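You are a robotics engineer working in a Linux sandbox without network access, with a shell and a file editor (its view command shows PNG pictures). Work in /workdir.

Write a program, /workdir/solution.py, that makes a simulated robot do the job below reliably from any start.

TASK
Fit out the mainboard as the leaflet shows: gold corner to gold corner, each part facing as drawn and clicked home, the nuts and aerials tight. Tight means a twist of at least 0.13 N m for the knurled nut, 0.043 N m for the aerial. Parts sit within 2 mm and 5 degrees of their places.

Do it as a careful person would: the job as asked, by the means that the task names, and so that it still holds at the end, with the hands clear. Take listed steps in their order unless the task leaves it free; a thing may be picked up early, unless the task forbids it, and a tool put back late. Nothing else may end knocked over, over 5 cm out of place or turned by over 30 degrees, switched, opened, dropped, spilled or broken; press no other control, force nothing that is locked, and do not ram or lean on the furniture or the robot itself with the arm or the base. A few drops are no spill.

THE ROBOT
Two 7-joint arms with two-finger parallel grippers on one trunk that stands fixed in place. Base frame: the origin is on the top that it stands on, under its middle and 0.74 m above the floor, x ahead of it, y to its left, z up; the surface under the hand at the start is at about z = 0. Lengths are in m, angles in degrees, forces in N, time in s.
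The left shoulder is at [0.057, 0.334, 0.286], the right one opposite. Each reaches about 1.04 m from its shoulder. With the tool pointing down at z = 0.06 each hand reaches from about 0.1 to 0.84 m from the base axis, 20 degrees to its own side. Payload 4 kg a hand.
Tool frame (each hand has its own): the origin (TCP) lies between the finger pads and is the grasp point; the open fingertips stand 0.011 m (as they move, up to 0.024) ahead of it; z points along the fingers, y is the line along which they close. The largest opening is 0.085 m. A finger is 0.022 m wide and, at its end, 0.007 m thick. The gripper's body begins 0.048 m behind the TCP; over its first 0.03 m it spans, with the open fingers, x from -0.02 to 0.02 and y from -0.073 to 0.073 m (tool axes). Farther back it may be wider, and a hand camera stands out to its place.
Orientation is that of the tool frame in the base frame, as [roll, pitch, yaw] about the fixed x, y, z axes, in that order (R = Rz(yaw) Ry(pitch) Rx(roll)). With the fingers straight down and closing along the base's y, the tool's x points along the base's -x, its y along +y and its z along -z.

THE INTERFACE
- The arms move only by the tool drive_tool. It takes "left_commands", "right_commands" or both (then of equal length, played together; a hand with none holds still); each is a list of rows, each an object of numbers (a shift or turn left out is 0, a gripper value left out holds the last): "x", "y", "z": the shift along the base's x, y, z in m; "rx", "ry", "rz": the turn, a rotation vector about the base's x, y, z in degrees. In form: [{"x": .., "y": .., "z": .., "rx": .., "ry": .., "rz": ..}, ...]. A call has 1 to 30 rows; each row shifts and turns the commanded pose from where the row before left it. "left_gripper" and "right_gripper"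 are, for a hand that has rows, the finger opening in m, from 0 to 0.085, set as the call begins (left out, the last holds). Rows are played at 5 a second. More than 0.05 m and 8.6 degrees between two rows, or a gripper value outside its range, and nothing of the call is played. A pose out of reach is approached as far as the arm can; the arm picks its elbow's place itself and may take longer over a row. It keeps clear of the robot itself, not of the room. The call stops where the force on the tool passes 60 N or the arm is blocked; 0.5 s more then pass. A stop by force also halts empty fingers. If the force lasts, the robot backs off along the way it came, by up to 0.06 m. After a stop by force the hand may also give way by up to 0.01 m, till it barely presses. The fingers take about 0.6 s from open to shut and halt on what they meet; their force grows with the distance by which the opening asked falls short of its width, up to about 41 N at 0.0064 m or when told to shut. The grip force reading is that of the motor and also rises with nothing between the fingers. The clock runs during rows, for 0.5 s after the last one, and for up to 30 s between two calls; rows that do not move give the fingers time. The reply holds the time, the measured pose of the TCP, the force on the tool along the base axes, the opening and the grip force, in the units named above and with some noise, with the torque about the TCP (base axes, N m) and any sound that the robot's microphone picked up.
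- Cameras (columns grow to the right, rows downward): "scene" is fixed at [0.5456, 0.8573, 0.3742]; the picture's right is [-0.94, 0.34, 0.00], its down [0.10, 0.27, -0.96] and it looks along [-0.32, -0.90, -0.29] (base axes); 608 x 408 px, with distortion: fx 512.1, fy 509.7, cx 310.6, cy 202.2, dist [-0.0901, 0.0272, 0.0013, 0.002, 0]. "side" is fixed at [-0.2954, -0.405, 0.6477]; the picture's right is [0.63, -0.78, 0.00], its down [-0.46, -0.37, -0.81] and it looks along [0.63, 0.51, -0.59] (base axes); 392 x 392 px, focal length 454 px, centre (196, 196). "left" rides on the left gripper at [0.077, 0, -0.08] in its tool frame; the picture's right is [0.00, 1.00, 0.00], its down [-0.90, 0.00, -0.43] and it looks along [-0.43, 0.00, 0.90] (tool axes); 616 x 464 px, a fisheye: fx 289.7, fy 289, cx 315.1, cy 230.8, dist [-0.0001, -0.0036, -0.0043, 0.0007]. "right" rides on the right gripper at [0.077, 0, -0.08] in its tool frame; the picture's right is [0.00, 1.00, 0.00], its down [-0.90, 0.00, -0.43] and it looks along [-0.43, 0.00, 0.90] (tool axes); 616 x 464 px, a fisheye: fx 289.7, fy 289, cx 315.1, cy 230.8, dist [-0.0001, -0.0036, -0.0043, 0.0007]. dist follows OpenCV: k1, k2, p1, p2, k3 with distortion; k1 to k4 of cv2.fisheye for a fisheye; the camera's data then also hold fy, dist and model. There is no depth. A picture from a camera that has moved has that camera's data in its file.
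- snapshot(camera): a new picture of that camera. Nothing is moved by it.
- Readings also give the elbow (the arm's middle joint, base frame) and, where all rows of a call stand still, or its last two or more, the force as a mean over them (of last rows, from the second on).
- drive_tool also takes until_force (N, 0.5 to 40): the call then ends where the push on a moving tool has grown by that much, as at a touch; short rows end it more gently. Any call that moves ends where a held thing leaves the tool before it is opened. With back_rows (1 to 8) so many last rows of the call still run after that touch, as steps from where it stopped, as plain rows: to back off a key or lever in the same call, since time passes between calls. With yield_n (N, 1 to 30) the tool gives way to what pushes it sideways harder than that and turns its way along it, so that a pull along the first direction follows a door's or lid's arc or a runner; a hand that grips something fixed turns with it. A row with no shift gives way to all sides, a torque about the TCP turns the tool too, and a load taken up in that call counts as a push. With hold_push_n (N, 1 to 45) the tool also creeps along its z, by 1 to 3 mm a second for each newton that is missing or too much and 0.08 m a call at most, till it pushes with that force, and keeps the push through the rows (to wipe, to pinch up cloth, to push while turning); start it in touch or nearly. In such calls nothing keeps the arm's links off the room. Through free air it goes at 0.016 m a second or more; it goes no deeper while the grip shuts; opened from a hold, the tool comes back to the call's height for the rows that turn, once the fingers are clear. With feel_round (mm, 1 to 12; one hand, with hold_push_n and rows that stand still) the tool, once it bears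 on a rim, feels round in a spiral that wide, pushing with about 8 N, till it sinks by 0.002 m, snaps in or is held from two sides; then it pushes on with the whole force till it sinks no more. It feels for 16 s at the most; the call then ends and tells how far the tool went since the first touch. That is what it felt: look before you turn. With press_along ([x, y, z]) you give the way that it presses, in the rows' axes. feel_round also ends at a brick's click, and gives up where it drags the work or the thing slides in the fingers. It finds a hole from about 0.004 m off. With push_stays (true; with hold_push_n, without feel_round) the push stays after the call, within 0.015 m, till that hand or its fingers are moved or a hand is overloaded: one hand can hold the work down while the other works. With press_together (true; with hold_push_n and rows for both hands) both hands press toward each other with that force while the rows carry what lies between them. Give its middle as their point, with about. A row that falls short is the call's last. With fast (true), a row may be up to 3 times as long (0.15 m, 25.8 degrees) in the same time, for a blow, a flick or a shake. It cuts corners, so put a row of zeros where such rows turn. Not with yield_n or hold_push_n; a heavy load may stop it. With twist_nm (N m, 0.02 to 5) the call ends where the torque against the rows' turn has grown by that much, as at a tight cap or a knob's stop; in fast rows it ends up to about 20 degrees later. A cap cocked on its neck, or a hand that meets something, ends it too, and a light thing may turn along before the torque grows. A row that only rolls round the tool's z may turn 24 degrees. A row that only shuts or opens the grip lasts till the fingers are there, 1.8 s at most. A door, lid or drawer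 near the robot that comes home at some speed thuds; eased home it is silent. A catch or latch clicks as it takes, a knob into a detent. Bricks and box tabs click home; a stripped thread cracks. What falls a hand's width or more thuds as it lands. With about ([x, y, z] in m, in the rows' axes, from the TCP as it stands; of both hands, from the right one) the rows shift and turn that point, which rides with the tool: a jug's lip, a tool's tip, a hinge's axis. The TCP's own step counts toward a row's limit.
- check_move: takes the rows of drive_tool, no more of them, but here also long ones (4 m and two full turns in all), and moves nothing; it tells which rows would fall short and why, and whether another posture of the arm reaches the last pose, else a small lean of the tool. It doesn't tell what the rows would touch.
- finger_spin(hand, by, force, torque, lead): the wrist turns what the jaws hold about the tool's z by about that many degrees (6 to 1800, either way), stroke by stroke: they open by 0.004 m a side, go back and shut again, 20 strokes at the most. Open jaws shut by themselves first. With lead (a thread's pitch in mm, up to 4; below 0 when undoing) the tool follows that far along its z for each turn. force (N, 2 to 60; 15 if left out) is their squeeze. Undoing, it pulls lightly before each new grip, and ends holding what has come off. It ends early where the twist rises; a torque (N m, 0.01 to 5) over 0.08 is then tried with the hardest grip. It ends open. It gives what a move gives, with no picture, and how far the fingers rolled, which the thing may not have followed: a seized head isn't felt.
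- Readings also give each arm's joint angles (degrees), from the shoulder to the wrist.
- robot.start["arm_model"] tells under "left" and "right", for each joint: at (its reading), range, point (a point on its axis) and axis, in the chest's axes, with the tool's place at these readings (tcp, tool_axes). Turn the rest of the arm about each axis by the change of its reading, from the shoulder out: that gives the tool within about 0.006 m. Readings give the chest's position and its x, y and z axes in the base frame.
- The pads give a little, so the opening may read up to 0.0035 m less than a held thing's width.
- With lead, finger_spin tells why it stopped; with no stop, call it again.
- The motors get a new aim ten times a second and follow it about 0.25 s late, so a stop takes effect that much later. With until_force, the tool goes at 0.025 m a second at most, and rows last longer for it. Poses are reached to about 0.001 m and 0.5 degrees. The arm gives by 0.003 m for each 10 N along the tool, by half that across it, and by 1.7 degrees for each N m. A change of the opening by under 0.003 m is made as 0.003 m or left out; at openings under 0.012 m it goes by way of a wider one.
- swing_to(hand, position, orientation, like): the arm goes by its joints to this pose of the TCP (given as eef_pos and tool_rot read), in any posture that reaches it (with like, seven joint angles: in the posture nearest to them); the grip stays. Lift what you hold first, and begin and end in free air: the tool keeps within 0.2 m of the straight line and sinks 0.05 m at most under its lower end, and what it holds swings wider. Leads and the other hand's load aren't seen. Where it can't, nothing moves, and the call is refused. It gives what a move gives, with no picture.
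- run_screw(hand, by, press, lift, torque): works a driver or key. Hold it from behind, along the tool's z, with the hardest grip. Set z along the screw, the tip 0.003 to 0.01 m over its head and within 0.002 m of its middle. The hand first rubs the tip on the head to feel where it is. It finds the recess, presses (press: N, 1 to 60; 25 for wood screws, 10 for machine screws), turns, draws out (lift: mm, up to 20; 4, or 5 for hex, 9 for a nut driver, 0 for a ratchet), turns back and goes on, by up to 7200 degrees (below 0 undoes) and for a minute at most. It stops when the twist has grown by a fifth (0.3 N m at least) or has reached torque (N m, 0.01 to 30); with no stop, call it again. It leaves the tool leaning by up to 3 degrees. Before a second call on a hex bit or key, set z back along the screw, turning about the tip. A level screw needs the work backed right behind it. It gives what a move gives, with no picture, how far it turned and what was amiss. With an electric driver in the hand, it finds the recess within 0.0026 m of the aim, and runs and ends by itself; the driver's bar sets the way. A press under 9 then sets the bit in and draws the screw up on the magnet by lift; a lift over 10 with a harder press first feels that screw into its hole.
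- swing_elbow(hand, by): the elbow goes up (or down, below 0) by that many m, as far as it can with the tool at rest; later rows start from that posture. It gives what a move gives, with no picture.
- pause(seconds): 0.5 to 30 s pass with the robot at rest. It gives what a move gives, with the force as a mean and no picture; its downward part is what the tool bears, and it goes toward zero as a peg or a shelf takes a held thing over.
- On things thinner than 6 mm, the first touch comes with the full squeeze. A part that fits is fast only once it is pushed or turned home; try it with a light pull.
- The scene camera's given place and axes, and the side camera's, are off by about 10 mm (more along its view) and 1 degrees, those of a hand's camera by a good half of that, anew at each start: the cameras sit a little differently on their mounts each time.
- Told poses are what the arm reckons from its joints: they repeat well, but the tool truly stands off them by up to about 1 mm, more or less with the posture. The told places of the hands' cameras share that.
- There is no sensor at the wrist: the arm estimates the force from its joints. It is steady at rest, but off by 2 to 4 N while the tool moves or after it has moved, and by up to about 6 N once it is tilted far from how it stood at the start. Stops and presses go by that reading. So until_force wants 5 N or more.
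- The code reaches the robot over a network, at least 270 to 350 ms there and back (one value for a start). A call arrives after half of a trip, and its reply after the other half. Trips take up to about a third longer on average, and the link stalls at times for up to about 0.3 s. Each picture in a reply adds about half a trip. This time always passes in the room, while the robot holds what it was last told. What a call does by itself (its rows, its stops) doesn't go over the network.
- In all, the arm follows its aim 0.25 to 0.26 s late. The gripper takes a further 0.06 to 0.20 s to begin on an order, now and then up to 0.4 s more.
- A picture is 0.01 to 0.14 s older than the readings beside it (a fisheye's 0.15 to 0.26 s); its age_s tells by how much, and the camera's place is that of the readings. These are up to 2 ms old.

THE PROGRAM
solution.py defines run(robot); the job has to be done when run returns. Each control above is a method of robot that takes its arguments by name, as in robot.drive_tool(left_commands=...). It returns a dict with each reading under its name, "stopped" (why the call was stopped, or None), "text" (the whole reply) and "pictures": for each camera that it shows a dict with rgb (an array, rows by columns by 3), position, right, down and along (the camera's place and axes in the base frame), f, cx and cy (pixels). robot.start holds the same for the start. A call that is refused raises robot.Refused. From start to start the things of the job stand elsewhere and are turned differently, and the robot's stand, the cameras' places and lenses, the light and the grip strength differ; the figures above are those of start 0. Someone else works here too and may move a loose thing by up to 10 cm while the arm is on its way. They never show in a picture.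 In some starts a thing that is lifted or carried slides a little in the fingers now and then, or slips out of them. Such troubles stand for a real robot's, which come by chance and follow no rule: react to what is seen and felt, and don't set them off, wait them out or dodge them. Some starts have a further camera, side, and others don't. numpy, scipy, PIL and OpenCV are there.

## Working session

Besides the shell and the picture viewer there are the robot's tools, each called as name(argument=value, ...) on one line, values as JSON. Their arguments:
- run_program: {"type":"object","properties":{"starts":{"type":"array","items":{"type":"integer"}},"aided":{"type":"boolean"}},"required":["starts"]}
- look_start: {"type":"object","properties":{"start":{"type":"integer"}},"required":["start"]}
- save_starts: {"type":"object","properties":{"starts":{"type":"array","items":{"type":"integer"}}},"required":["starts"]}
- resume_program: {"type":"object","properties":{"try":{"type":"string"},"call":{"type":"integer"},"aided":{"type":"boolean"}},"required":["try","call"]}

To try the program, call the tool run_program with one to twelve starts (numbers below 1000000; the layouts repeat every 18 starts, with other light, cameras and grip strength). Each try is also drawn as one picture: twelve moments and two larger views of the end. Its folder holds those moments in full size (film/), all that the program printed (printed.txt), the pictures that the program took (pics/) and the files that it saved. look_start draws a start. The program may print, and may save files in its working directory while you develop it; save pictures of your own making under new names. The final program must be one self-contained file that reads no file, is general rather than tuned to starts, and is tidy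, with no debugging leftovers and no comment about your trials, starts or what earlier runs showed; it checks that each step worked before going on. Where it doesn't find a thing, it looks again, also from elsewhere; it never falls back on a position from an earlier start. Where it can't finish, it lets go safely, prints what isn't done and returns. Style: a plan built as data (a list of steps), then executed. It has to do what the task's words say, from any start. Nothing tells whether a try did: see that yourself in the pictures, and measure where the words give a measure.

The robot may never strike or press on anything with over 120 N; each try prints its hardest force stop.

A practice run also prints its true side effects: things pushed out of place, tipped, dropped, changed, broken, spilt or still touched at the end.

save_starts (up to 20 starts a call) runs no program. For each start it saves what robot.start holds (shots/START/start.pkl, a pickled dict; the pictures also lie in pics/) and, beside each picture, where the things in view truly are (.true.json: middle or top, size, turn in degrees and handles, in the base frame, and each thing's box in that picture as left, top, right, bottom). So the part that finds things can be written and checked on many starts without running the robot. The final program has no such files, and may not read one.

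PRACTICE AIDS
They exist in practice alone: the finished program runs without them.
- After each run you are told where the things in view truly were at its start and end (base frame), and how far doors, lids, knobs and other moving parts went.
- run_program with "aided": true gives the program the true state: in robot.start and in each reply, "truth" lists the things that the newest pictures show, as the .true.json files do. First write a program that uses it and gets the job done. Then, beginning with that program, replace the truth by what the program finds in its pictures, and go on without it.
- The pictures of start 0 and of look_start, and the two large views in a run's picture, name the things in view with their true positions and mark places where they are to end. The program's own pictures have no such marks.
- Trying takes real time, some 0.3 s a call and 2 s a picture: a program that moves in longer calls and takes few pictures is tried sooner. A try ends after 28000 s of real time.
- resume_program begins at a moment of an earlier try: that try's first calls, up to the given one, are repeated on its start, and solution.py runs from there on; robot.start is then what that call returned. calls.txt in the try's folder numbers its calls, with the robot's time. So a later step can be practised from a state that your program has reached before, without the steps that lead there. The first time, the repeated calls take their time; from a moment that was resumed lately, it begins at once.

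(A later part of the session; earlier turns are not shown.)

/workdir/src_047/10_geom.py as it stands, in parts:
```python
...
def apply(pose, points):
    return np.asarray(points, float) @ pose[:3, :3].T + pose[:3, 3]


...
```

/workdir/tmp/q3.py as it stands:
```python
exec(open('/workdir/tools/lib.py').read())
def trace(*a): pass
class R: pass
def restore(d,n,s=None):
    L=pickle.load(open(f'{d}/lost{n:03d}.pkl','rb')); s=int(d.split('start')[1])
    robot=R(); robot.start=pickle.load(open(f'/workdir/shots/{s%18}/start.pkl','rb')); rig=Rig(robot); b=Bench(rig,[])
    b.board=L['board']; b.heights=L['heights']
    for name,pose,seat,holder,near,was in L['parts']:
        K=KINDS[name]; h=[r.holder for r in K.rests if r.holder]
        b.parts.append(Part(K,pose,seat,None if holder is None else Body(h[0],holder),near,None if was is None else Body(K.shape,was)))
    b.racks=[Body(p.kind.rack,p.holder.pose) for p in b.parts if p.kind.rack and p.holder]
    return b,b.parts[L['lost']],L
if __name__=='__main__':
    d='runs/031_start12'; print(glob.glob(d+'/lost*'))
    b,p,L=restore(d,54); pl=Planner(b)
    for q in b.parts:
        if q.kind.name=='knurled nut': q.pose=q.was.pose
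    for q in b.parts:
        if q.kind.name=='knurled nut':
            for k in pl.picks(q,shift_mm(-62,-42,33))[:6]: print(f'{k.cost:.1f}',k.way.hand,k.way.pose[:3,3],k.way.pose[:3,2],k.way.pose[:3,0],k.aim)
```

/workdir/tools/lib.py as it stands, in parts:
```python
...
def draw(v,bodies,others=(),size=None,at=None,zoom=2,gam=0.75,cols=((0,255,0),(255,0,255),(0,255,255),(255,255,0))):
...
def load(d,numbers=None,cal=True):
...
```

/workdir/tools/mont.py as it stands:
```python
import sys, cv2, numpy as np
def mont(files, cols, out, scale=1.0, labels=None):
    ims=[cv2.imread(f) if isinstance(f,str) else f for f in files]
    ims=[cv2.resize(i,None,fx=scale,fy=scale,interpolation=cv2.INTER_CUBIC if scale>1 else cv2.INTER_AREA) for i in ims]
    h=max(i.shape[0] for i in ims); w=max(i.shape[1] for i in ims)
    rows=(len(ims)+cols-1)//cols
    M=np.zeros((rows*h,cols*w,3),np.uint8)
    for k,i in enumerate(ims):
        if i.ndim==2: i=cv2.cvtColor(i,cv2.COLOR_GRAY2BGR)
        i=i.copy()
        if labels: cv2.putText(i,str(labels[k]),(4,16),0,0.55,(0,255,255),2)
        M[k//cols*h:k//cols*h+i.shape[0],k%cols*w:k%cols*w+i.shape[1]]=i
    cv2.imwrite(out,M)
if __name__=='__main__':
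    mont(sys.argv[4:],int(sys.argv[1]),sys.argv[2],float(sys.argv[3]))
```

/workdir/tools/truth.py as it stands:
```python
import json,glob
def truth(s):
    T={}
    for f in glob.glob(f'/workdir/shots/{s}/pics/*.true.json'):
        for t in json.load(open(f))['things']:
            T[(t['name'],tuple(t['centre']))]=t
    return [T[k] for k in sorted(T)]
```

```bash
cd /workdir; ls runs | tail -20; awk '/STEP Step\(kind=.boot stick/,/STEP Step\(kind=.aerial/' runs/047_start215/log.txt | cut -c1-260 | grep -v '^  look' | head -120
```

```text
043_start118
044_start103
045_start200
045_start201
045_start202
045_start203
045_start204
045_start205
046_start206
046_start207
046_start208
046_start209
046_start210
046_start211
047_start212
047_start213
047_start214
047_start215
047_start216
047_start217
STEP Step(kind='boot stick', seat=(110, -55, 22), action='click', amount=25)
PICK boot stick 2.3 1.9 left 33 [0.31 0.36 0.05] [-0.  0. -1.] fit
    1769 drive l n6  p[320.5 -11.9 330.2] q[ 34  25 -18  74  -4  91 -52] Fz0.1 w16.7 
    1773 swing l n0  p[308.  359.  330.3] q[  3  -8   9 110   1  78   5] Fz3.0 w16.7 
    1774 drive l n1 {'left_gripper': 0.033} p[308.2 358.6 330.3] q[  4  -8   9 110   1  78   5] Fz3.0 w32.9 
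    1777 drive l n7  p[307.8 358.8 104.1] q[  3  14  12 138  -6  28  14] Fz4.6 w32.9 
FIT hover boot stick v94 s0.63 o0.51 c0.77 at [308.9 358.4  26.5]
    1780 drive l n2  p[308.7 358.3  86.2] q[  2  18  10 140  -8  23  16] Fz4.0 w32.9 
    1782 drive l n3 {'until_force': 8} p[309.6 358.3  54. ] q[ -3  24   6 142 -11  14  19] Fz3.3 w32.9 
    1783 drive l n2  p[308.7 357.6  55.1] q[ -1  24   7 142 -11  15  18] Fz2.3 w32.9 
    1785 drive l n2  p[309.3 358.9  54.2] q[ -2  24   7 142 -11  14  19] Fz2.4 w32.9 
    1786 drive l n2  p[308.3 358.7  54.1] q[ -2  24   7 142 -11  14  19] Fz2.4 w32.9 
    1787 drive l n2  p[308.7 357.9  54. ] q[ -1  24   7 142 -11  14  18] Fz2.5 w32.9 
    1788 drive l n1 {'left_gripper': 0.0} p[309.2 358.2  54.4] q[ -2  24   6 142 -11  14  19] Fz2.3 w17.3 
    1791 drive l n7  p[309.5 358.4  84.8] q[  1  18  10 140  -8  22  16] Fz-0.3 w17.3 
CARRY 30 [0] [ 8.92  8.92  9.85 14.35 14.4  12.36 10.87 10.76]
    1798 drive l n30  p[208.1 -16.2 117.5] q[ 69  24   3 116  -2  40 -65] Fz0.5 w16.7 
FIT held 0.34 [0.34 0.28 0.26 0.27 0.21 0.18 0.19] d[-0.19  0.14 -0.2   0.03 -0.19  0.01] boot stick v95 s0.34 o0.25 c0.48 at [208.  -16.   89.9]
BOARD v95 s0.51 [ 0.04  0.12 -0.46  0.06  0.13  0.25]
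    1802 drive l n2  p[207.6 -14.9  88.6] q[ 69  28   3 118  -3  34 -65] Fz3.1 w16.7 
FIT held 0.36 [0.36 0.28 0.3  0.32 0.28 0.25 0.22] d[0.08 0.11 0.3  0.   0.54 0.01] boot stick v96 s0.36 o0.27 c0.46 at [207.9 -15.2  61.2]
BOARD v96 s0.49 [-0.14  0.21  0.23 -0.    0.14 -0.01]
    1805 drive l n2  p[207.9 -15.8  81.2] q[ 68  29   2 117  -3  34 -64] Fz3.1 w16.7 
    1806 drive l n2  p[207.4 -14.9  81.4] q[ 68  29   2 118  -3  34 -64] Fz3.2 w16.7 
    1807 drive l n2  p[208.3 -15.   80.3] q[ 69  29   3 118  -3  33 -65] Fz3.5 w16.7 
    1808 drive l n2  p[208.6 -15.3  81.3] q[ 68  29   2 117  -3  34 -65] Fz2.7 w16.7 
    1810 drive l n11 {'until_force': 6} p[207.7 -15.3  75.8] q[ 68  30   2 118  -3  33 -64] Fz4.7 w16.7 stopped in row 6 (left hand): UF
GAP 4.8 (0.4)
    1816 drive l n5 {'hold_push_n': 25, 'press_along': [0, 0, -1], 'feel_round': 4} p[205.1 -12.5  69.4] q[ 66  30   1 119  -4  31 -63] Fz4.0 w16.7 the left tool went since the first touch: [-0.0025, 0.0028, -0.0064]|stopped in row 5 (left hand): it sank and b
GAP -1.6
    1819 drive l n10 {'hold_push_n': 25, 'press_along': [0, 0, -1]} p[205.1 -12.6  69.4] q[ 66  30   1 119  -4  31 -63] Fz25.1 w16.7 
GAP -1.6
    1836 drive l n5 {'hold_push_n': 30, 'press_along': [0, 0, -1], 'feel_round': 4} p[193.5  -3.7  63.1] q[ 67  30   1 122  -5  28 -64] Fz2.9 w16.7 the left tool went since the first touch: [-0.0117, 0.009, -0.0064]
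GAP -7.9
    1838 drive l n7  p[194.1  -3.5  88.7] q[ 67  27   1 120  -4  33 -64] Fz0.1 w16.7 
CARRY 6 [0] [ 9.68 10.69]
    1841 drive l n6  p[208.3 -15.  116.9] q[ 68  25   3 116  -2  40 -65] Fz0.8 w16.7 
FIT held 0.36 [0.36 0.32 0.28 0.27 0.22 0.18 0.18] d[-0.39  0.05 -1.14  0.01 -0.53  0.  ] boot stick v97 s0.36 o0.24 c0.54 at [207.6 -15.   90.3]
BOARD v97 s0.51 [-0.12 -0.11 -0.13  0.05  0.14 -0.06]
    1844 drive l n2  p[208.1 -15.6  87.6] q[ 69  28   3 117  -2  35 -66] Fz2.8 w16.7 
    1845 drive l n2  p[207.8 -14.7  87.5] q[ 69  28   3 118  -2  35 -66] Fz2.5 w16.7 
FIT held 0.39 [0.39 0.35 0.32 0.33 0.29 0.26 0.22] d[ 0.09  0.03  0.5  -0.02  0.49  0.01] boot stick v98 s0.39 o0.29 c0.53 at [207.7 -14.8  60.4]
BOARD v98 s0.49 [0.3  0.34 0.49 0.01 0.14 0.05]
    1848 drive l n2  p[208.2 -15.6  79.7] q[ 69  29   3 118  -2  34 -66] Fz3.2 w16.7 
    1849 drive l n2  p[208.3 -15.8  79.9] q[ 68  29   2 118  -3  34 -65] Fz3.0 w16.7 
    1851 drive l n2  p[209.3 -15.4  80.9] q[ 69  29   3 118  -2  34 -66] Fz1.6 w16.7 
    1852 drive l n2  p[208.2 -15.3  79.6] q[ 68  29   2 118  -3  34 -65] Fz2.0 w16.7 
    1854 drive l n11 {'until_force': 6} p[208.2 -15.1  74.7] q[ 68  30   2 118  -3  33 -65] Fz2.8 w16.7 stopped in row 6 (left hand): UF
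GAP 4.6 (0.5)
    1862 drive l n5 {'hold_push_n': 25, 'press_along': [0, 0, -1], 'feel_round': 4} p[212.1 -15.7  68.2] q[ 67  31   2 117  -3  33 -64] Fz3.8 w16.7 the left tool went since the first touch: [0.0039, -0.0005, -0.0064]|stopped in row 5 (left hand): it sank and b
GAP -1.9
    1865 drive l n10 {'hold_push_n': 25, 'press_along': [0, 0, -1]} p[212.3 -15.8  68.1] q[ 67  31   2 117  -3  33 -64] Fz26.2 w16.7 
GAP -2.0
    1882 drive l n5 {'hold_push_n': 30, 'press_along': [0, 0, -1], 'feel_round': 4} p[212.2 -15.5  67.9] q[ 68  31   3 117  -3  33 -65] Fz10.2 w17.3 the left tool went since the first touch: [-0.0001, 0.0003, -0.0003]
GAP -2.2
    1885 drive l n7  p[212.1 -16.9  89.9] q[ 68  29   3 116  -3  37 -65] Fz0.8 w17.3 
CARRY 6 [0] [ 9.6 10.6]
    1887 drive l n6  p[207.9 -15.4 116.8] q[ 69  25   3 115  -2  40 -65] Fz1.0 w17.3 
FIT held 0.40 [0.4  0.36 0.28 0.26 0.21 0.18 0.18] d[-0.35  0.   -0.88  0.01 -0.42 -0.  ] boot stick v99 s0.40 o0.27 c0.60 at [207.1 -15.5  90.3]
BOARD v99 s0.51 [-0.48 -0.5  -0.39  0.03  0.    0.04]
    1890 drive l n2  p[209.4 -14.8  86.9] q[ 69  28   3 118  -2  34 -66] Fz2.9 w17.3 
    1892 drive l n2  p[207.8 -15.6  87. ] q[ 69  28   3 118  -2  34 -66] Fz2.8 w17.3 
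    1893 drive l n2  p[207.8 -15.2  86.8] q[ 69  28   3 117  -2  35 -66] Fz2.9 w17.3 
    1894 drive l n2  p[208.4 -15.   86.5] q[ 70  28   4 118  -2  34 -66] Fz2.9 w17.3 
FIT held 0.42 [0.42 0.35 0.31 0.34 0.26 0.24 0.25] d[-0.13  0.    0.18  0.01 -0.07  0.  ] boot stick v100 s0.42 o0.32 c0.55 at [207.9 -15.   60.2]
BOARD v100 s0.48 [ 0.26  0.21  0.54  0.01  0.08 -0.01]
    1897 drive l n2  p[208.3 -14.8  79. ] q[ 69  29   3 118  -2  33 -66] Fz4.5 w17.3 
    1899 drive l n2  p[208.9 -15.9  79.2] q[ 70  29   4 118  -2  33 -66] Fz3.8 w17.3 
    1900 drive l n2  p[208.6 -15.3  80.2] q[ 69  29   3 118  -2  34 -66] Fz2.4 w17.3 
    1901 drive l n2  p[208.4 -14.8  78.8] q[ 70  29   4 118  -2  33 -67] Fz3.1 w17.3 
    1903 drive l n11 {'until_force': 6} p[208.4 -15.5  73.8] q[ 70  30   4 118  -2  32 -67] Fz3.8 w17.3 stopped in row 6 (left hand): UF
GAP 4.4 (0.2)
    1910 drive l n5 {'hold_push_n': 25, 'press_along': [0, 0, -1], 'feel_round': 4} p[204.4 -18.   67.6] q[ 70  31   3 118  -2  31 -67] Fz4.6 w16.7 the left tool went since the first touch: [-0.004, -0.0025, -0.0063]|stopped in row 5 (left hand): it sank and b
GAP -1.8
    1913 drive l n10 {'hold_push_n': 25, 'press_along': [0, 0, -1]} p[204.4 -18.   67.5] q[ 70  31   3 118  -2  31 -66] Fz24.8 w16.7 
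GAP -1.9
    1925 drive l n5 {'hold_push_n': 30, 'press_along': [0, 0, -1], 'feel_round': 4} p[194.5 -13.2  61.2] q[ 71  31   3 120  -3  29 -68] Fz2.9 w16.7 the left tool went since the first touch: [-0.0101, 0.0048, -0.0064]
GAP -8.2
    1927 drive l n6  p[194.5 -12.9  86.9] q[ 71  28   4 119  -2  34 -68] Fz0.7 w16.7 
TROUBLE it does not go home
CARRY 29 [0] [ 9.52 11.52 12.26 14.34 14.35  9.15  8.79 10.29]
    1934 drive l n29  p[308.8 358.6 101.8] q[  2  15  11 139  -7  26  16] Fz0.0 w16.7 
FIT held 0.41 [0.41 0.38 0.33 0.34 0.25 0.19 0.17] d[-0.16 -0.01 -0.71 -0.02  0.02 -0.  ] boot stick v101 s0.41 o0.30 c0.57 at [308.  358.5  76.7]
    1938 drive l n2  p[308.7 358.7  82.2] q[  0  19  10 140 -10  21  18] Fz3.2 w16.7 
    1941 drive l n18 {'until_force': 5} p[308.8 358.7  61.5] q[ -2  23   7 142 -11  16  20] Fz3.8 w16.7 stopped in row 13 (left hand): UF
    1945 drive l n5 {'hold_push_n': 8, 'press_along': [0, 0, -1], 'feel_round': 3} p[310.1 359.   51.3] q[ -3  25   5 142 -12  13  20] Fz4.2 w16.7 the left tool went since the first touch: [0.001, 0.0001, -0.0102]|stopped in row 5 (left hand): it sank and bear
GAP -0.9
    1946 drive l n1 {'left_gripper': 0.027000000000000003} p[310.  359.   51.2] q[ -3  25   5 142 -12  13  20] Fz3.4 w26.8 
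    1948 drive l n5  p[309.  358.9 101.1] q[  2  15  11 139  -7  26  16] Fz1.4 w26.8 
    1951 drive l n7  p[309.2 358.9 329.8] q[  5  -9  11 110   1  78   5] Fz2.1 w26.8 
    1956 swing l n0  p[247.2  88.4 329.9] q[ 73  -1  21 103   0  78  98] Fz1.1 w26.8 
    1958 drive l n1 {'left_gripper': 0.085} p[247.4  88.7 329.9] q[ 73  -1  21 103   0  78  98] Fz1.2 w85.1 
    1960 drive l n5  p[247.3  88.2 222.4] q[ 70   6  20 118  -2  57 101] Fz2.2 w85.1 
    1969 swing l n0  p[273.3  88.6 222. ] q[ 78   8  33 116  -5  57 -12] Fz3.0 w85.1 
    1970 drive l n3  p[273.3  88.6 222.1] q[ 78   8  33 116  -5  57 -12] Fz2.9 w85.1 
BOARD v102 s0.54 [-0.19 -0.23 -0.6  -0.02 -0.23  0.11]
PICK boot stick 2.9 2.2 left 24 [0.31 0.36 0.05] [ 0.  0. -1.] fit
    1974 drive l n4  p[273.2  89.3 330.2] q[ 78   1  31 101  -1  78 -17] Fz1.7 w85.1 
    1981 swing l n0  p[309.  358.7 329.9] q[  8  -8  12 110   2  78  94] Fz3.4 w85.1 
    1982 drive l n1 {'left_gripper': 0.024} p[309.1 358.6 329.8] q[  8  -8  12 110   2  78  95] Fz3.3 w24.3 
    1985 drive l n7  p[309.4 359.  103.7] q[  4  15  12 138  -6  28 104] Fz3.1 w24.3 
FIT hover boot stick v104 s0.52 o0.35 c0.79 at [309.8 357.9  25.7]
    1988 drive l n2  p[308.9 357.5  85.5] q[  2  18  10 140  -8  23 106] Fz3.9 w24.3 
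    1989 drive l n2  p[310.7 358.   86. ] q[  2  18  10 140  -8  23 106] Fz2.8 w24.3 
    1991 drive l n2  p[310.3 357.8  85.9] q[  2  18  10 139  -8  23 107] Fz2.6 w24.3 
    1992 drive l n2  p[309.2 358.1  85.4] q[  2  18  10 140  -8  22 106] Fz2.4 w24.3 
    1994 drive l n3 {'until_force': 8} p[309.6 358.   53.8] q[ -3  24   6 142 -11  14 110] Fz3.6 w24.3 
    1996 drive l n1 {'left_gripper': 0.0} p[308.2 358.   53.9] q[ -3  24   6 142 -11  14 109] Fz3.2 w8.0 
    1998 drive l n6  p[310.1 357.8  83.6] q[  0  18   9 140  -8  22 107] Fz0.4 w8.0 
CARRY 30 [0] [ 8.97  8.97  9.93 14.43 14.48 12.38 10.86 10.71]
    2005 drive l n30  p[208.3 -14.2 117.7] q[ 66  25   0 116  -1  40  23] Fz1.2 w8.0 
FIT held 0.38 [0.38 0.32 0.28 0.26 0.25 0.29 0.32] d[-0.12  0.14 -0.24  0.05 -0.27  0.02] boot stick v105 s0.38 o0.24 c0.60 at [207.9 -13.8  89.5]
BOARD v105 s0.53 [-0.54 -0.25 -0.75  0.07 -0.01  0.05]
    2008 drive l n2  p[207.9 -14.2  87.4] q[ 67  28   0 118   0  34  22] Fz3.4 w8.0 
    2010 drive l n2  p[208.5 -15.4  88.4] q[ 67  28   0 118   0  34  22] Fz2.0 w8.0 
    2011 drive l n2  p[207.  -14.8  88.5] q[ 67  28   0 118   0  34  22] Fz2.2 w8.0 
    2012 drive l n2  p[208.4 -14.1  87.3] q[ 66  28   0 118  -1  34  23] Fz2.8 w8.0 
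FIT held 0.41 [0.41 0.37 0.35 0.33 0.33 0.34 0.4 ] d[-0.04  0.12  0.16  0.04 -0.07  0.01] boot stick v106 s0.41 o0.29 c0.57 at [207.9 -14.1  59.4]
BOARD v106 s0.53 [ 0.04  0.23  0.26  0.03 -0.01 -0.08]
    2015 drive l n2  p[207.1 -15.2  80.8] q[ 67  29   0 118   0  32  22] Fz3.2 w8.0 
```

```bash
cd /workdir; for d in runs/04[567]_*; do echo "== $d"; awk '/STEP Step\(kind=.boot stick/,/STEP Step\(kind=.aerial/' $d/log.txt | grep -E '^GAP|^PICK|snap|TROUBLE' | sed -E 's/.*(w[0-9.]+).*heard:(.{0,30}).*/\1 \2/' | cut -c1-60 | tr '\n' ';' | cut -c1-400; echo; done
```

```text
== runs/045_start200
PICK boot stick 1.1 0.5 left 33 [0.36 0.31 0.05] [-0.  0. -1;GAP -0.3 (0.4);w16.7  snap;GAP -1.6;

== runs/045_start201
PICK boot stick 1.8 0.1 left 33 [0.36 0.21 0.05] [-0.  0. -1;GAP -0.4 (0.6);w17.2  snap;GAP -1.6;

== runs/045_start202
PICK boot stick 1.5 0.4 left 33 [0.36 0.26 0.06] [-0.  0. -1;GAP -0.7 (0.6);w17.0  snap;GAP -2.2;

== runs/045_start203
PICK boot stick 2.9 1.6 left 33 [0.31 0.26 0.05] [-0.  0. -1;GAP 0.7 (0.2);w17.1  snap;GAP -0.5;

== runs/045_start204
PICK boot stick 0.3 0.3 left 33 [0.36 0.41 0.05] [-0. -0. -1;GAP -0.1 (0.4);w16.8  snap;GAP -1.5;

== runs/045_start205
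PICK boot stick 1.8 0.8 left 24 [0.36 0.31 0.05] [-0.  0. -1;GAP 4.3 (0.7);GAP 5.6 (0.0);w8.0  snap|stopped in row 5 (left h;GAP 0.6;

== runs/046_start206
PICK boot stick 1.4 0.3 left 33 [0.36 0.26 0.05] [-0.  0. -1;GAP -0.2 (0.9);w16.8  snap;GAP -1.4;

== runs/046_start207
PICK boot stick 1.8 0.5 left 33 [0.36 0.31 0.05] [-0.  0. -1;GAP -0.5 (0.4);w16.8  snap;GAP -1.9;

== runs/046_start208
PICK boot stick 1.6 0.1 left 33 [0.36 0.21 0.05] [-0.  0. -1;GAP -0.2 (0.8);w16.8  snap;GAP -1.5;

== runs/046_start209
PICK boot stick 3.2 0.7 left 33 [0.37 0.31 0.06] [-0.24 -0. ;GAP 2.4 (1.4);w16.8  snap;GAP -1.3;

== runs/046_start210
PICK boot stick 2.6 0.4 left 33 [0.31 0.16 0.05] [-0.  0. -1;GAP 0.4 (0.2);w16.7  snap;GAP -0.7;

== runs/046_start211
PICK boot stick 1.1 0.5 left 33 [0.36 0.31 0.05] [-0.  0. -1;GAP -0.5 (0.5);w16.8  snap;GAP -2.0;

== runs/047_start212
PICK boot stick 1.8 0.1 left 33 [0.36 0.21 0.05] [-0.  0. -1;GAP -0.4 (0.2);w17.3  snap;GAP -1.3;

== runs/047_start213
PICK boot stick 0.9 0.9 left 33 [0.36 0.31 0.06] [-0.  0. -1;GAP -0.1 (0.7);w17.2  snap;GAP -1.7;

== runs/047_start214
PICK boot stick 1.2 0.5 left 33 [0.36 0.31 0.05] [-0.  0. -1;GAP 2.3 (0.8);w17.2  snap;GAP -2.2;

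== runs/047_start215
PICK boot stick 2.3 1.9 left 33 [0.31 0.36 0.05] [-0.  0. -1;GAP 4.8 (0.4);GAP -1.6;GAP -1.6;GAP -7.9;GAP 4.6 (0.5);GAP -1.9;GAP -2.0;GAP -2.2;GAP 4.4 (0.2);GAP -1.8;GAP -1.9;GAP -8.2;TROUBLE it does not go home;GAP -0.9;PICK boot stick 2.9 2.2 left 24 [0.31 0.36 0.05] [ 0.  0. -1;GAP 0.3 (0.9);w8.0  snap;GAP -0.6;

== runs/047_start216
PICK boot stick 1.4 0.5 left 33 [0.36 0.36 0.06] [-0.  0. -1;GAP 2.5 (1.0);w17.3  snap;GAP -1.4;

== runs/047_start217
PICK boot stick 0.9 0.1 left 33 [0.36 0.21 0.05] [-0.  0. -1;GAP 0.2 (0.3);w16.8  snap;GAP -1.1;
```

```bash
cd /workdir; ls tools; ls runs/047_start215 | grep -v '^v[0-9]*.pkl' ; sed -n 1,40p tools/sh.py; grep -n "sank\|went since" runs/047_start215/log.txt | cut -c150-500 | head -12
```

```text
b8.py
base.py
calib.py
cam.py
dev.py
dims.py
drop.py
ev.py
evp.py
exp.py
exp2.py
final.sh
flip.py
lib.py
lost.py
meas.py
mk.sh
mkexp.sh
mkres.py
mont.py
pk.py
rep.sh
res.py
sh.py
side.py
sub.py
truth.py
vis.py
calls.txt
film
film.png
log.txt
pics
printed.txt
solution.py
"show found poses: python3 tools/sh.py glob cases"
exec(open('/workdir/tools/lost.py').read())
C=cases(*sorted(sum((glob.glob('runs/'+g) for g in sys.argv[1].split(',')),[]))); ims=[]
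for k in map(int,sys.argv[2:]):
    c=C[k]; b,p,L,A,K,t,V=setup(c); T=np.array(t['centre'])
    near=[vs for vs in K if np.linalg.norm((np.mean([v.tool[:3,3] for v in vs],0)-T)[:2])<0.06]
    pose=pickle.load(open(f'tmp/ev{k}.pkl','rb')) if os.path.exists(f'tmp/ev{k}.pkl') else None
    row=[]
    for v in (A[:2]+(near[0] if near else A[2:4]))[:4]:
        px=int(np.clip(3.2*max(p.kind.shape.radius,0.025)*290/np.linalg.norm(v.camera[:3,3]-T),60,400))
        im=draw(v,[Body(p.kind.shape,pose)] if pose is not None else [],size=px,at=T,zoom=4); row.append(cv2.resize(im,(330,330),interpolation=cv2.INTER_AREA))
    cv2.putText(row[0],f"{k} "+c['name'],(3,14),0,0.5,(0,255,255),1); ims.append(np.hstack(row))
cv2.imwrite('tmp/a.png',np.vstack(ims))
.7 the left tool went since the first touch: [-0.0025, 0.0028, -0.0064]|stopped in row 5 (left hand): it sank and bears again, or is held from two sides; the commanded pose is now the measured one
.7 the left tool went since the first touch: [-0.0117, 0.009, -0.0064]
.7 the left tool went since the first touch: [0.0039, -0.0005, -0.0064]|stopped in row 5 (left hand): it sank and bears again, or is held from two sides; the commanded pose is now the measured one
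7.3 the left tool went since the first touch: [-0.0001, 0.0003, -0.0003]
.7 the left tool went since the first touch: [-0.004, -0.0025, -0.0063]|stopped in row 5 (left hand): it sank and bears again, or is held from two sides; the commanded pose is now the measured one
.7 the left tool went since the first touch: [-0.0101, 0.0048, -0.0064]
7 the left tool went since the first touch: [0.001, 0.0001, -0.0102]|stopped in row 5 (left hand): it sank and bears again, or is held from two sides; the commanded pose is now the measured one
.0 the left tool went since the first touch: [0.0006, 0.0016, -0.0057]|stopped in row 5 (left hand): it sank and bears again, or is held from two sides; the commanded pose is now the measured one
```

```bash
cd /workdir; cat tools/lost.py | head -60; cat tools/vis.py; cat tools/base.py
```

```text
exec(open('/workdir/tmp/q3.py').read().split("if __name__")[0])
import re
def cases(*dirs):
    "first loss after each drop / real slip"
    out=[]
    for d in dirs:
        L=open(d+'/log.txt').read().split('\n'); armed=False; c=None; n=0
        for l in L:
            m=re.match(r'  look (\d+)',l)
            if m: n=int(m[1])+1
            if l.startswith('DROP') or ('TROUBLE' in l and 'left the tool' in l): armed=True
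            m=re.match(r'AGAIN (\d+) (\d+)',l)
            if m and armed:
                armed=False; c=dict(d=d,n=int(m[1]),again=[],close=[])
                if os.path.exists(f"{d}/lost{c['n']:03d}.pkl"): out.append(c)
            if m and c is not None and not c['close']: c['again'].append((int(m[1]),int(m[2])))
            m=re.match(r'FIND (.*?) v\[(.*?)\]',l)
            if m and c is not None: c['close'].append([int(x) for x in m[2].split(',')][:2])
            if l.startswith(('FOUND','NOTFOUND')): c=None
    return out
def setup(c):
    b,p,L=restore(c['d'],c['n']); nums=sorted({n for a in c['again'] for n in a}|{n for k in c['close'] for n in k}|set(range(0,16,5)))
    V={v.number:v for v in load(c['d'],nums)}
    for v in V.values(): pass
    for n,o in c['again']: V[n].compare(V[o],[p.was]*bool(p.was))
    ts=[t for v in V.values() if v.number>=c['n'] for t in v.truth or () if KN.get(t['name'])==p.kind.name]
    known=[middle_of(x) for x in b.bodies(but=p) if x.shape is p.kind.shape]
    ts=[t for t in ts if all(np.linalg.norm(k-t['centre'])>0.008 for k in known)] or ts
    t=min(ts,key=lambda t:np.linalg.norm((np.array(t['centre'])-p.lost_near)[:2]))
    c['name']=f"{c['d'][5:8]}_{c['d'].split('start')[1]}/{c['n']} {p.kind.name[:6]}"
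    return b,p,L,[V[n] for n,o in c['again']],[[V[n] for n in k] for k in c['close']],t,V
def err(p,pose,t):
    m=apply(pose,p.kind.shape.middle); return np.linalg.norm(m-t['centre'])*1000, np.degrees(np.arccos(np.clip(pose[2,2],-1,1)))-t['tilt']
from cam import *
from mont import mont
from scipy.spatial.transform import Rotation as Rot
def Rz(a): return Rot.from_euler('z',a,degrees=True).as_matrix()
def ortho(c,o,R,ctr,w,h,res,ax=(0,1),grid=10,gam=1.0,flip=False):
    "ctr,w,h in mm in frame (o,R); ax = axes shown right, up"
    u=R[:,ax[0]]*(-1 if flip else 1); v=-R[:,ax[1]]
    im=c.plane(np.array(o)+R@np.array(ctr)/1000,u,v,w/1000,h/1000,res/1000)[...,::-1].copy()
    if gam!=1: im=(255*(im/255)**gam).astype(np.uint8)
    H,W=im.shape[:2]
    if grid:
        for g in range(-400,400,grid):
            x=int(round((g-ctr[ax[0]])*(-1 if flip else 1)/res+W/2-.5)); y=int(round(-(g-ctr[ax[1]])/res+H/2-.5))
            if 0<=x<W: cv2.line(im,(x,H-8),(x,H),(0,255,255),1); cv2.putText(im,str(g),(x-10,H-10),0,0.35,(0,255,255),1)
            if 0<=y<H: cv2.line(im,(0,y),(8,y),(0,255,255),1); cv2.putText(im,str(g),(10,y+4),0,0.35,(0,255,255),1)
        for g in range(-400,400,grid):
            for g2 in range(-400,400,grid):
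                x=int(round((g-ctr[ax[0]])*(-1 if flip else 1)/res+W/2-.5)); y=int(round(-(g2-ctr[ax[1]])/res+H/2-.5))
                if 0<=x<W and 0<=y<H: im[max(y-1,0):y+2,x]=(255,0,255); im[y,max(x-1,0):x+2]=(255,0,255)
    return im
import numpy as np, cv2, pickle, math
from scipy.spatial.transform import Rotation as Rot
DOWN=np.diag([-1.0,1.0,-1.0])
CAMP=np.array([0.077,0,-0.08])
def Rz(a): return Rot.from_euler('z',a,degrees=True).as_matrix()
def Ry(a): return Rot.from_euler('y',a,degrees=True).as_matrix()
def Rx(a): return Rot.from_euler('x',a,degrees=True).as_matrix()
class B:
    def __init__(s,robot):
        s.r=robot; s.last=robot.start; s.n=0
    def pose(s,h):
        return np.array(s.last[h+'_eef_pos']),Rot.from_euler('xyz',s.last[h+'_tool_rot'],degrees=True).as_matrix()
    def go(s,h,p,R=None,grip=None,step=0.04,**kw):
        p0,R0=s.pose(h)
        if R is None: R=R0
        d=np.array(p)-p0; rv=np.degrees(Rot.from_matrix(R@R0.T).as_rotvec())
        n=max(1,int(np.ceil(max(np.linalg.norm(d)/step,np.linalg.norm(rv)/8.0))))
        row=dict(zip(['x','y','z','rx','ry','rz'],[float(v) for v in np.r_[d,rv]/n]))
        while n>0:
            k=min(n,30); n-=k
            a={h+'_commands':[row]*k}
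            if grip is not None: a[h+'_gripper']=grip
            s.last=s.r.drive_tool(**a,**kw)
        if s.last['stopped']: print('STOP',s.last['stopped'])
        return s.last
    def snap(s,c,name=None):
        r=s.r.snapshot(camera=c); pic=r['pictures'][c]
        if name:
            pickle.dump(dict(pic=pic,rd={k:v for k,v in r.items() if k!='pictures'}),open(name+'.pkl','wb'))
        return pic
```

```bash
cd /workdir; export OMP_NUM_THREADS=1 OPENBLAS_NUM_THREADS=1; cat tmp/q3.py | head -30; cat tools/lib.py | head -60
```

```text
exec(open('/workdir/tools/lib.py').read())
def trace(*a): pass
class R: pass
def restore(d,n,s=None):
    L=pickle.load(open(f'{d}/lost{n:03d}.pkl','rb')); s=int(d.split('start')[1])
    robot=R(); robot.start=pickle.load(open(f'/workdir/shots/{s%18}/start.pkl','rb')); rig=Rig(robot); b=Bench(rig,[])
    b.board=L['board']; b.heights=L['heights']
    for name,pose,seat,holder,near,was in L['parts']:
        K=KINDS[name]; h=[r.holder for r in K.rests if r.holder]
        b.parts.append(Part(K,pose,seat,None if holder is None else Body(h[0],holder),near,None if was is None else Body(K.shape,was)))
    b.racks=[Body(p.kind.rack,p.holder.pose) for p in b.parts if p.kind.rack and p.holder]
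    return b,b.parts[L['lost']],L
if __name__=='__main__':
    d='runs/031_start12'; print(glob.glob(d+'/lost*'))
    b,p,L=restore(d,54); pl=Planner(b)
    for q in b.parts:
        if q.kind.name=='knurled nut': q.pose=q.was.pose
    for q in b.parts:
        if q.kind.name=='knurled nut':
            for k in pl.picks(q,shift_mm(-62,-42,33))[:6]: print(f'{k.cost:.1f}',k.way.hand,k.way.pose[:3,3],k.way.pose[:3,2],k.way.pose[:3,0],k.aim)
import glob,pickle,sys,time
sys.path.insert(0,'/workdir/tools')
from mont import mont
for _f in sorted(glob.glob('/workdir/src/*.py')): exec(compile(open(_f).read(),_f,'exec'))
np.set_printoptions(precision=2,suppress=True,linewidth=190)
CAL8={'right':np.array([-2.8315,-4.7833,-2.6204,-4.4176,6.6179,2.6875])/1000,'left':np.array([5.2659,3.846,10.6876,-0.6184,8.8816,-4.9653])/1000}
OFF8={'right':np.array([1.448,-1.018,-.334])/1000,'left':np.array([.154,.53,.03])/1000}
B8=shift(0.317,-0.003)@turn('z',-93.03)@shift_mm(-0.6,-0.15)
_eyes={}
def view8(f,h):
    d=pickle.load(open('/workdir/runs/'+f+'.pkl','rb')); pic=d['pic']; rd=d['rd']
    if h not in _eyes: _eyes[h]=Eye(pic); _eyes[h].mount=NOMINAL_MOUNT@twist_pose(CAL8[h])
    if h+'_eef_pos' in rd: p=rd[h+'_eef_pos']; w=rd[h+'_gripper_width']
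    else: p=np.array(pic['position'])-OFF8[h]-np.array([pic['right'],pic['down'],pic['along']]).T@NOMINAL_MOUNT[:3,:3].T@NOMINAL_MOUNT[:3,3]; w=.085
    v=View(_eyes[h],pic,p,w); v.rgb=pic['rgb']; v.rd=rd; return v
def draw(v,bodies,others=(),size=None,at=None,zoom=2,gam=0.75,cols=((0,255,0),(255,0,255),(0,255,255),(255,255,0))):
    im=(255*(v.rgb[...,::-1]/255)**gam).astype(np.uint8); H,W=im.shape[:2]
    if size is None: x0,y0,w,h=0,0,W,H
    else:
        c=v.pixels(middle_of(bodies[0]) if at is None else np.array(at)); w,h=size if hasattr(size,'__len__') else (size,size)
        x0=int(np.clip(c[0]-w/2,0,W-w)); y0=int(np.clip(c[1]-h/2,0,H-h))
    im=cv2.resize(im[y0:y0+h,x0:x0+w],None,fx=zoom,fy=zoom,interpolation=cv2.INTER_CUBIC)
    for k,b in enumerate(bodies):
        keep=v.fingers
        if b is v.fingers: v.fingers=Body(b.shape,shift(9,9,9))
        e=edge_candidates(v,b,[o for o in [*bodies,*others] if o is not b],2); v.fingers=keep
        if e is None: continue
        for p in (v.pixels(e[0])-[x0,y0]+.5)*zoom-.5: cv2.circle(im,(int(round(p[0]*8)),int(round(p[1]*8))),7,cols[k%len(cols)],-1,cv2.LINE_AA,3)
    return im
from truth import truth
import os
def rundir(s): return sorted(glob.glob(f'/workdir/runs/*_start{s}'))[-1]
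def load(d,numbers=None,cal=True):
    "views of a run folder; mounts from cal file if there"
    eyes={}; out=[]
    files=sorted(glob.glob(d+'/v*.pkl')) if numbers is None else [f'{d}/v{n:03d}.pkl' for n in numbers]
    for f in files:
        r=pickle.load(open(f,'rb')); h=r['hand']
        if h not in eyes: eyes[h]=Eye(h,r['pic'])
        eyes[h].mount=r['mount']
        v=View(eyes[h],r['pic'],r['rd'][h+'_eef_pos'],r['rd'][h+'_gripper_width']); v.rgb=r['pic']['rgb']; v.rd=r['rd']; v.hand=h; v.truth=r['truth']; v.number=int(f[-7:-4]); out.append(v)
    if cal and os.path.exists(d+'/cal.pkl'):
        c=pickle.load(open(d+'/cal.pkl','rb'))
        for h in eyes: eyes[h].mount=c[h][0]
    return out
def sdir(s): return glob.glob(f'/workdir/runs/01[789]_start{s}')[0]
def tw(T): return pose_twist(T)*np.repeat([1000,180/np.pi],3)
SH={'processor':'PROCESSOR','heat sink':'HEAT_SINK','knurled nut':'NUT','small fan':'FAN','memory module':'MEMORY','power module':'POWER_MODULE','graphics card':'CARD','boot stick':'STICK','solid-state drive':'DRIVE','aerial':'AERIAL'}
def true_bodies(s,things=None):
    out=[]
    for t in things or truth(s%18):
        if t['name'] not in SH: continue
        S=globals()[SH[t['name']]]; c=np.array(t['centre'])
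        if t['tilt']<45: R=[turn('z',t['yaw'])]
        elif S is NUT: R=[turn('z',t['yaw']+a)@turn('y',90) for a in (0,90,180,270)]
        else: R=[turn('z',t['yaw']+a)@turn('y',90) for a in (0,90,180,270)]
        out.append((t['name'],[Body(S,shift(*c)@r@shift(*-S.middle)) for r in R]))
    return out
KN={'processor':'processor','heat sink':'heat sink','knurled nut':'knurled nut','small fan':'fan','memory module':'memory module','power module':'power module','graphics card':'graphics card','boot stick':'boot stick','solid-state drive':'drive','aerial':'aerial'}
```

```bash
cd /workdir; export OMP_NUM_THREADS=1 OPENBLAS_NUM_THREADS=1; cat > tmp/st.py <<'E'
exec(open('/workdir/tools/lib.py').read())
d='runs/047_start215'
V=load(d,[96,98,100,106]); ims=[]
for v in V:
    ims.append(draw(v,[],size=(130,150),at=apply(v.tool,[0,0,0.04]),zoom=3))
V=load('runs/047_start217',None)
cv2.imwrite('tmp/a.png',np.hstack(ims))
E
python3 tmp/st.py; awk '/STEP Step\(kind=.boot stick/,/STEP Step\(kind=.aerial/' runs/047_start215/log.txt | cut -c1-200 | tail -14
```

```text
    2015 drive l n2  p[207.1 -15.2  80.8] q[ 67  29   0 118   0  32  22] Fz3.2 w8.0 
    2016 drive l n2  p[208.3 -14.6  79.6] q[ 66  29   0 118  -1  32  23] Fz2.5 w8.0 
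    2018 drive l n2  p[208.2 -14.7  80.7] q[ 67  29   0 118   0  32  22] Fz1.8 w8.0 
    2019 drive l n2  p[208.3 -14.6  80.6] q[ 67  29   0 118   0  32  22] Fz1.9 w8.0 
    2021 drive l n11 {'until_force': 6} p[207.9 -15.7  70.7] q[ 67  30   1 118  -2  31  23] Fz3.8 w8.0 stopped in row 7 (left hand): UF
GAP 0.3 (0.9)
    2024 drive l n10 {'hold_push_n': 25, 'press_along': [0, 0, -1]} p[207.9 -15.9  69.8] q[ 67  30   1 119  -2  31  23] Fz24.8 w8.0 heard: snap
GAP -0.6
    2026 drive l n1 {'left_gripper': 0.018000000000000002} p[207.8 -15.9  69.8] q[ 67  30   1 119  -2  31  23] Fz3.7 w18.1 
    2028 drive l n5  p[208.3 -14.5 110.3] q[ 67  25   1 116  -1  38  23] Fz0.9 w18.1 
  look 107 left
BOARD v107 s0.53 [-0.06 -0.11 -0.33  0.05 -0.03  0.03]
FIT home [ 0.63 -0.54 -0.62  0.52 -0.85 -0.11] boot stick v107 s0.56 o0.34 c0.90 at [206.9 -14.9  41.5]
STEP Step(kind='aerial', seat=(-114, -12, 33.6), action='screw', amount=0.06)
```

View /workdir/tmp/a.png

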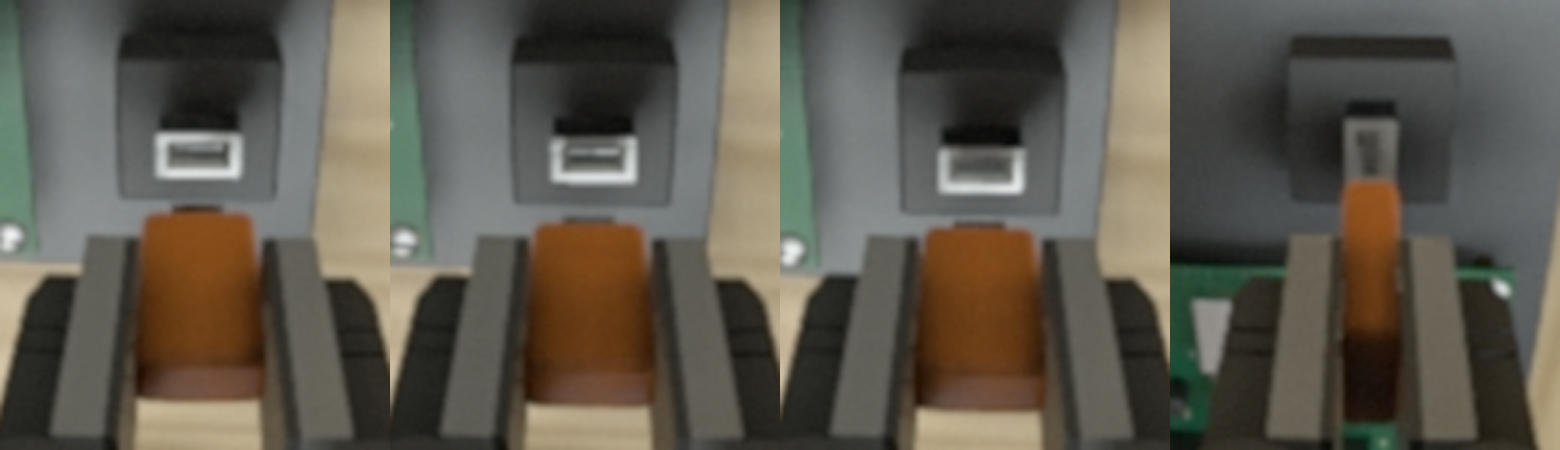

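```bash
cd /workdir; grep -n "move$" runs/047_start216/log.txt | cut -c1-200; awk '/PICK aerial.*move$/{f=1} f{print; n++} n>42{exit}' runs/047_start216/log.txt | cut -c1-230; echo; grep -h "'until_force': 5" runs/04[3-7]_*/log.txt | cut -c1-190
```

```text
797:PICK aerial 12.8 0.0 left 28 [0.42 0.36 0.08] [ 0.  0. -1.] move
PICK aerial 12.8 0.0 left 28 [0.42 0.36 0.08] [ 0.  0. -1.] move
    1954 drive l n6  p[137.5 -63.6 330.1] q[ 80  13   2  88  -1  80 -76] Fz-1.2 w26.8 
    1960 swing l n0  p[417.9 365.1 330.1] q[-1  7  6 95 -1 78 15] Fz-0.1 w26.8 
    1962 drive l n6  p[417.5 363.7 126.2] q[ -2  22   5 118  -3  40  18] Fz-0.3 w26.8 
  look 107 left
FIT hover aerial v107 s0.42 o0.35 c0.50 at [417.4 364.4  40.7]
    1965 drive l n2  p[417.8 364.6 107.3] q[ -2  24   4 120  -3  36  18] Fz-0.5 w26.8 
    1967 drive l n2  p[417.8 364.7 107.5] q[ -2  24   4 120  -3  36  18] Fz0.5 w26.8 
    1968 drive l n2  p[417.2 363.7 107.5] q[ -2  24   4 119  -3  37  18] Fz-1.4 w26.8 
    1969 drive l n2  p[417.4 364.4 107.9] q[ -2  24   4 120  -3  36  18] Fz0.0 w26.8 
    1972 drive l n3 {'until_force': 8} p[417.2 364.7  75.8] q[ -2  28   4 122  -3  30  18] Fz-1.1 w26.8 
    1973 drive l n2  p[417.5 364.9  75.9] q[ -3  28   4 121  -4  30  19] Fz1.1 w26.8 
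    1974 drive l n2  p[416.9 364.1  75.9] q[ -3  28   4 122  -4  30  18] Fz2.0 w26.8 
    1975 drive l n2  p[417.7 364.2  74.7] q[ -3  28   4 121  -4  30  18] Fz-0.3 w26.8 
    1977 drive l n2  p[417.7 364.2  76.1] q[ -2  28   4 121  -4  31  18] Fz0.1 w26.8 
    1978 drive l n1 {'left_gripper': 0.0} p[418.  364.2  77. ] q[ -2  28   4 121  -4  31  18] Fz1.1 w12.0 
    1980 drive l n6  p[418.2 364.8 106.5] q[ -2  24   4 119  -3  37  17] Fz0.0 w12.0 
CARRY 37 [0] [11.04 11.04 11.04 11.04 11.04 11.04 11.04 11.04 11.04 12.04]
    1988 drive l n30  p[372.5 -14.2 110.8] q[ 26  39 -34  98  27  51  78] Fz-0.2 w12.0 
    1990 drive l n7  p[406.8 -96.6 120.3] q[ 30  49 -41  79  33  64 105] Fz-1.7 w12.0 
  look 108 left
FIT held 0.50 [0.5  0.4  0.48 0.46 0.25 0.27 0.27] d[-0.06  0.07  0.65  0.01 -0.1  -0.01] aerial v108 s0.50 o0.34 c0.75 at [407.1 -96.5  84. ]
    1994 drive l n2  p[407.6 -96.1 101.2] q[ 30  51 -40  80  34  62 104] Fz2.0 w12.0 
    1996 drive l n19 {'until_force': 5} p[408.4 -95.8  92.4] q[ 30  51 -39  80  35  61 104] Fz-0.7 w12.0 stopped in row 6 (left hand): UF
    1997 drive l n1 {'left_gripper': 0.022} p[408.3 -95.7  92.2] q[ 30  51 -39  80  35  61 104] Fz-0.5 w22.4 
    1999 drive l n5  p[408.3 -95.8 142.4] q[ 30  48 -41  77  32  67 106] Fz-1.9 w22.4 
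PICK aerial 1.5 0.0 right 28 [ 0.41 -0.1   0.09] [-0.  0. -1.] fit
    2001 drive l n6  p[407.9 -95.9 330.5] q[ 32  40 -44  54  27  95 113] Fz-0.7 w22.4 
    2008 swing l n0  p[300.  560.3 359.6] q[-14   2  32  95  -2  83   6] Fz-1.4 w22.4 
    2011 swing r n0  p[408.1 -95.2 330.2] q[33 15 -2 84  0 81 -4] Fz0.0 w19.6 
    2012 drive r n1 {'right_gripper': 0.028} p[409.1 -95.5 330.2] q[33 15 -1 84  0 81 -4] Fz-0.2 w27.6 
    2014 drive r n6  p[407.5 -95.4 140.6] q[ 32  26  -2 106   1  48  -5] Fz-0.1 w27.6 
  look 109 right
FIT hover aerial v109 s0.29 o0.21 c0.40 at [406.7 -95.9  56.3]
TROUBLE it is no longer where it was
    2018 drive r n3  p[407.8 -95.9 210.3] q[ 32  21  -2 100   1  59  -5] Fz-0.4 w27.6 
    2024 swing r n0  p[208.3  37.1 222.1] q[  56   18  -16  102    6   60 -104] Fz0.6 w27.6 
    2026 drive r n1 {'right_gripper': 0.085} p[208.4  37.  221.8] q[  56   18  -16  102    6   60 -103] Fz0.8 w85.1 
    2028 drive r n3  p[208.4  37.2 220.8] q[  56   18  -16  103    5   60 -103] Fz-0.6 w85.1 
  look 110 right
    2041 swing r n0  p[181.1  44.9 221.4] q[ 57  18 -20 103   7  60 101] Fz-0.5 w85.1 
    2042 drive r n3  p[179.6  44.  221.4] q[ 57  18 -20 103   7  60 101] Fz0.4 w85.1 
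  look 111 right

    10576 drive l n19 {'until_force': 5} p[ 343.4 -160.1   70.8] q[ 44  52 -30  78  28  57  10] Fz1.2 w12.0 stops so far: 1, the hardest at 60 N|stopped in row 18 (left hand): UF
    12519 drive l n19 {'until_force': 5} p[ 344.7 -138.2   26.1] q[ 45  53 -25  84  27  49  12] Fz0.2 w11.6 stops so far: 1, the hardest at 60 N
    12953 drive r n19 {'until_force': 5} p[ 439.2 -160.    16.5] q[   5   44  -28  112   38   33 -104] Fz2.8 w69.6 stops so far: 1, the hardest at 60 N|stopped in row 19 (right hand): UF
    1045 drive r n19 {'until_force': 5} p[ 273.8 -160.2   28.2] q[ 21  37 -12 126  -1  31 150] Fz1.8 w12.7 stopped in row 18 (right hand): UF
    1839 drive r n19 {'until_force': 5} p[146.8  -0.4  27.2] q[ 56  38 -10 121 -16  28 130] Fz1.9 w12.5 stopped in row 18 (right hand): UF
    4796 drive l n19 {'until_force': 5} p[152.7  -0.3  25.1] q[ 76  35   3 126  -6  20 -24] Fz1.2 w42.0 stops so far: 2, the hardest at 60 N|stopped in row 17 (left hand): UF
    12822 drive l n19 {'until_force': 5} p[ 349.3 -186.5   25.8] q[ 52  54   2  78 -28  49 -77] Fz1.6 w42.1 stopped in row 16 (left hand): UF
    13188 drive l n19 {'until_force': 5} p[364.8 308.4  65.9] q[-44  60 -81 130  72  65 101] Fz0.7 w16.8 stopped in row 15 (left hand): UF
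    13643 drive l n18 {'until_force': 5} p[358.2 307.9  59.5] q[-19  30 -32 134  44  23 130] Fz0.6 w16.8 stopped in row 17 (left hand): UF
    13869 drive l n18 {'until_force': 5} p[ 248.2 -150.9   28.1] q[ 41  60 -52  90  53  58 -18] Fz-1.3 w16.8 stopped in row 17 (left hand): UF
    1011 drive r n18 {'until_force': 5} p[ 130.7 -671.7   36.3] q[-72  44 -19 115  47  52  16] Fz-1.0 w54.0 stopped in row 17 (right hand): UF
    6315 drive l n19 {'until_force': 5} p[568.6 255.9  69.2] q[ -5  45 -22  91  21  47 -25] Fz0.0 w11.6 stopped in row 19 (left hand): UF
    6612 drive r n18 {'until_force': 5} p[ 408.4 -255.7   74.4] q[ 17  28   8 122  -8  30  -4] Fz-1.2 w12.0 
    6896 drive l n18 {'until_force': 5} p[568.4 255.5  68.2] q[ 4 43 -6 91  5 47 78] Fz1.5 w11.6 stopped in row 17 (left hand): UF
    1091 drive r n19 {'until_force': 5} p[ 370.6 -192.8   27.2] q[ 28  41  13 113 -19  43  -2] Fz1.6 w12.8 stopped in row 19 (right hand): UF
    1152 drive l n19 {'until_force': 5} p[536.  191.9  41.2] q[ -18   64  -65   94 -117  -66   26] Fz0.4 w19.6 stopped in row 19 (left hand): UF
    2021 drive r n19 {'until_force': 5} p[ 504.1 -288.6   25.4] q[ 39  46  48 122 -79  32  66] Fz-1.3 w50.8 stopped in row 18 (right hand): UF
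    1500 drive l n19 {'until_force': 5} p[318.6 225.6  60.2] q[-16  58 -47 103  23  71 137] Fz0.1 w7.2 stopped in row 12 (left hand): UF
    1123 drive l n18 {'until_force': 5} p[160.5  -7.9  32.6] q[ 48  40 -36 123  47  31 -74] Fz1.1 w12.0 stopped in row 17 (left hand): UF
    1941 drive l n18 {'until_force': 5} p[308.8 358.7  61.5] q[ -2  23   7 142 -11  16  20] Fz3.8 w16.7 stopped in row 13 (left hand): UF
    1996 drive l n19 {'until_force': 5} p[408.4 -95.8  92.4] q[ 30  51 -39  80  35  61 104] Fz-0.7 w12.0 stopped in row 6 (left hand): UF
```

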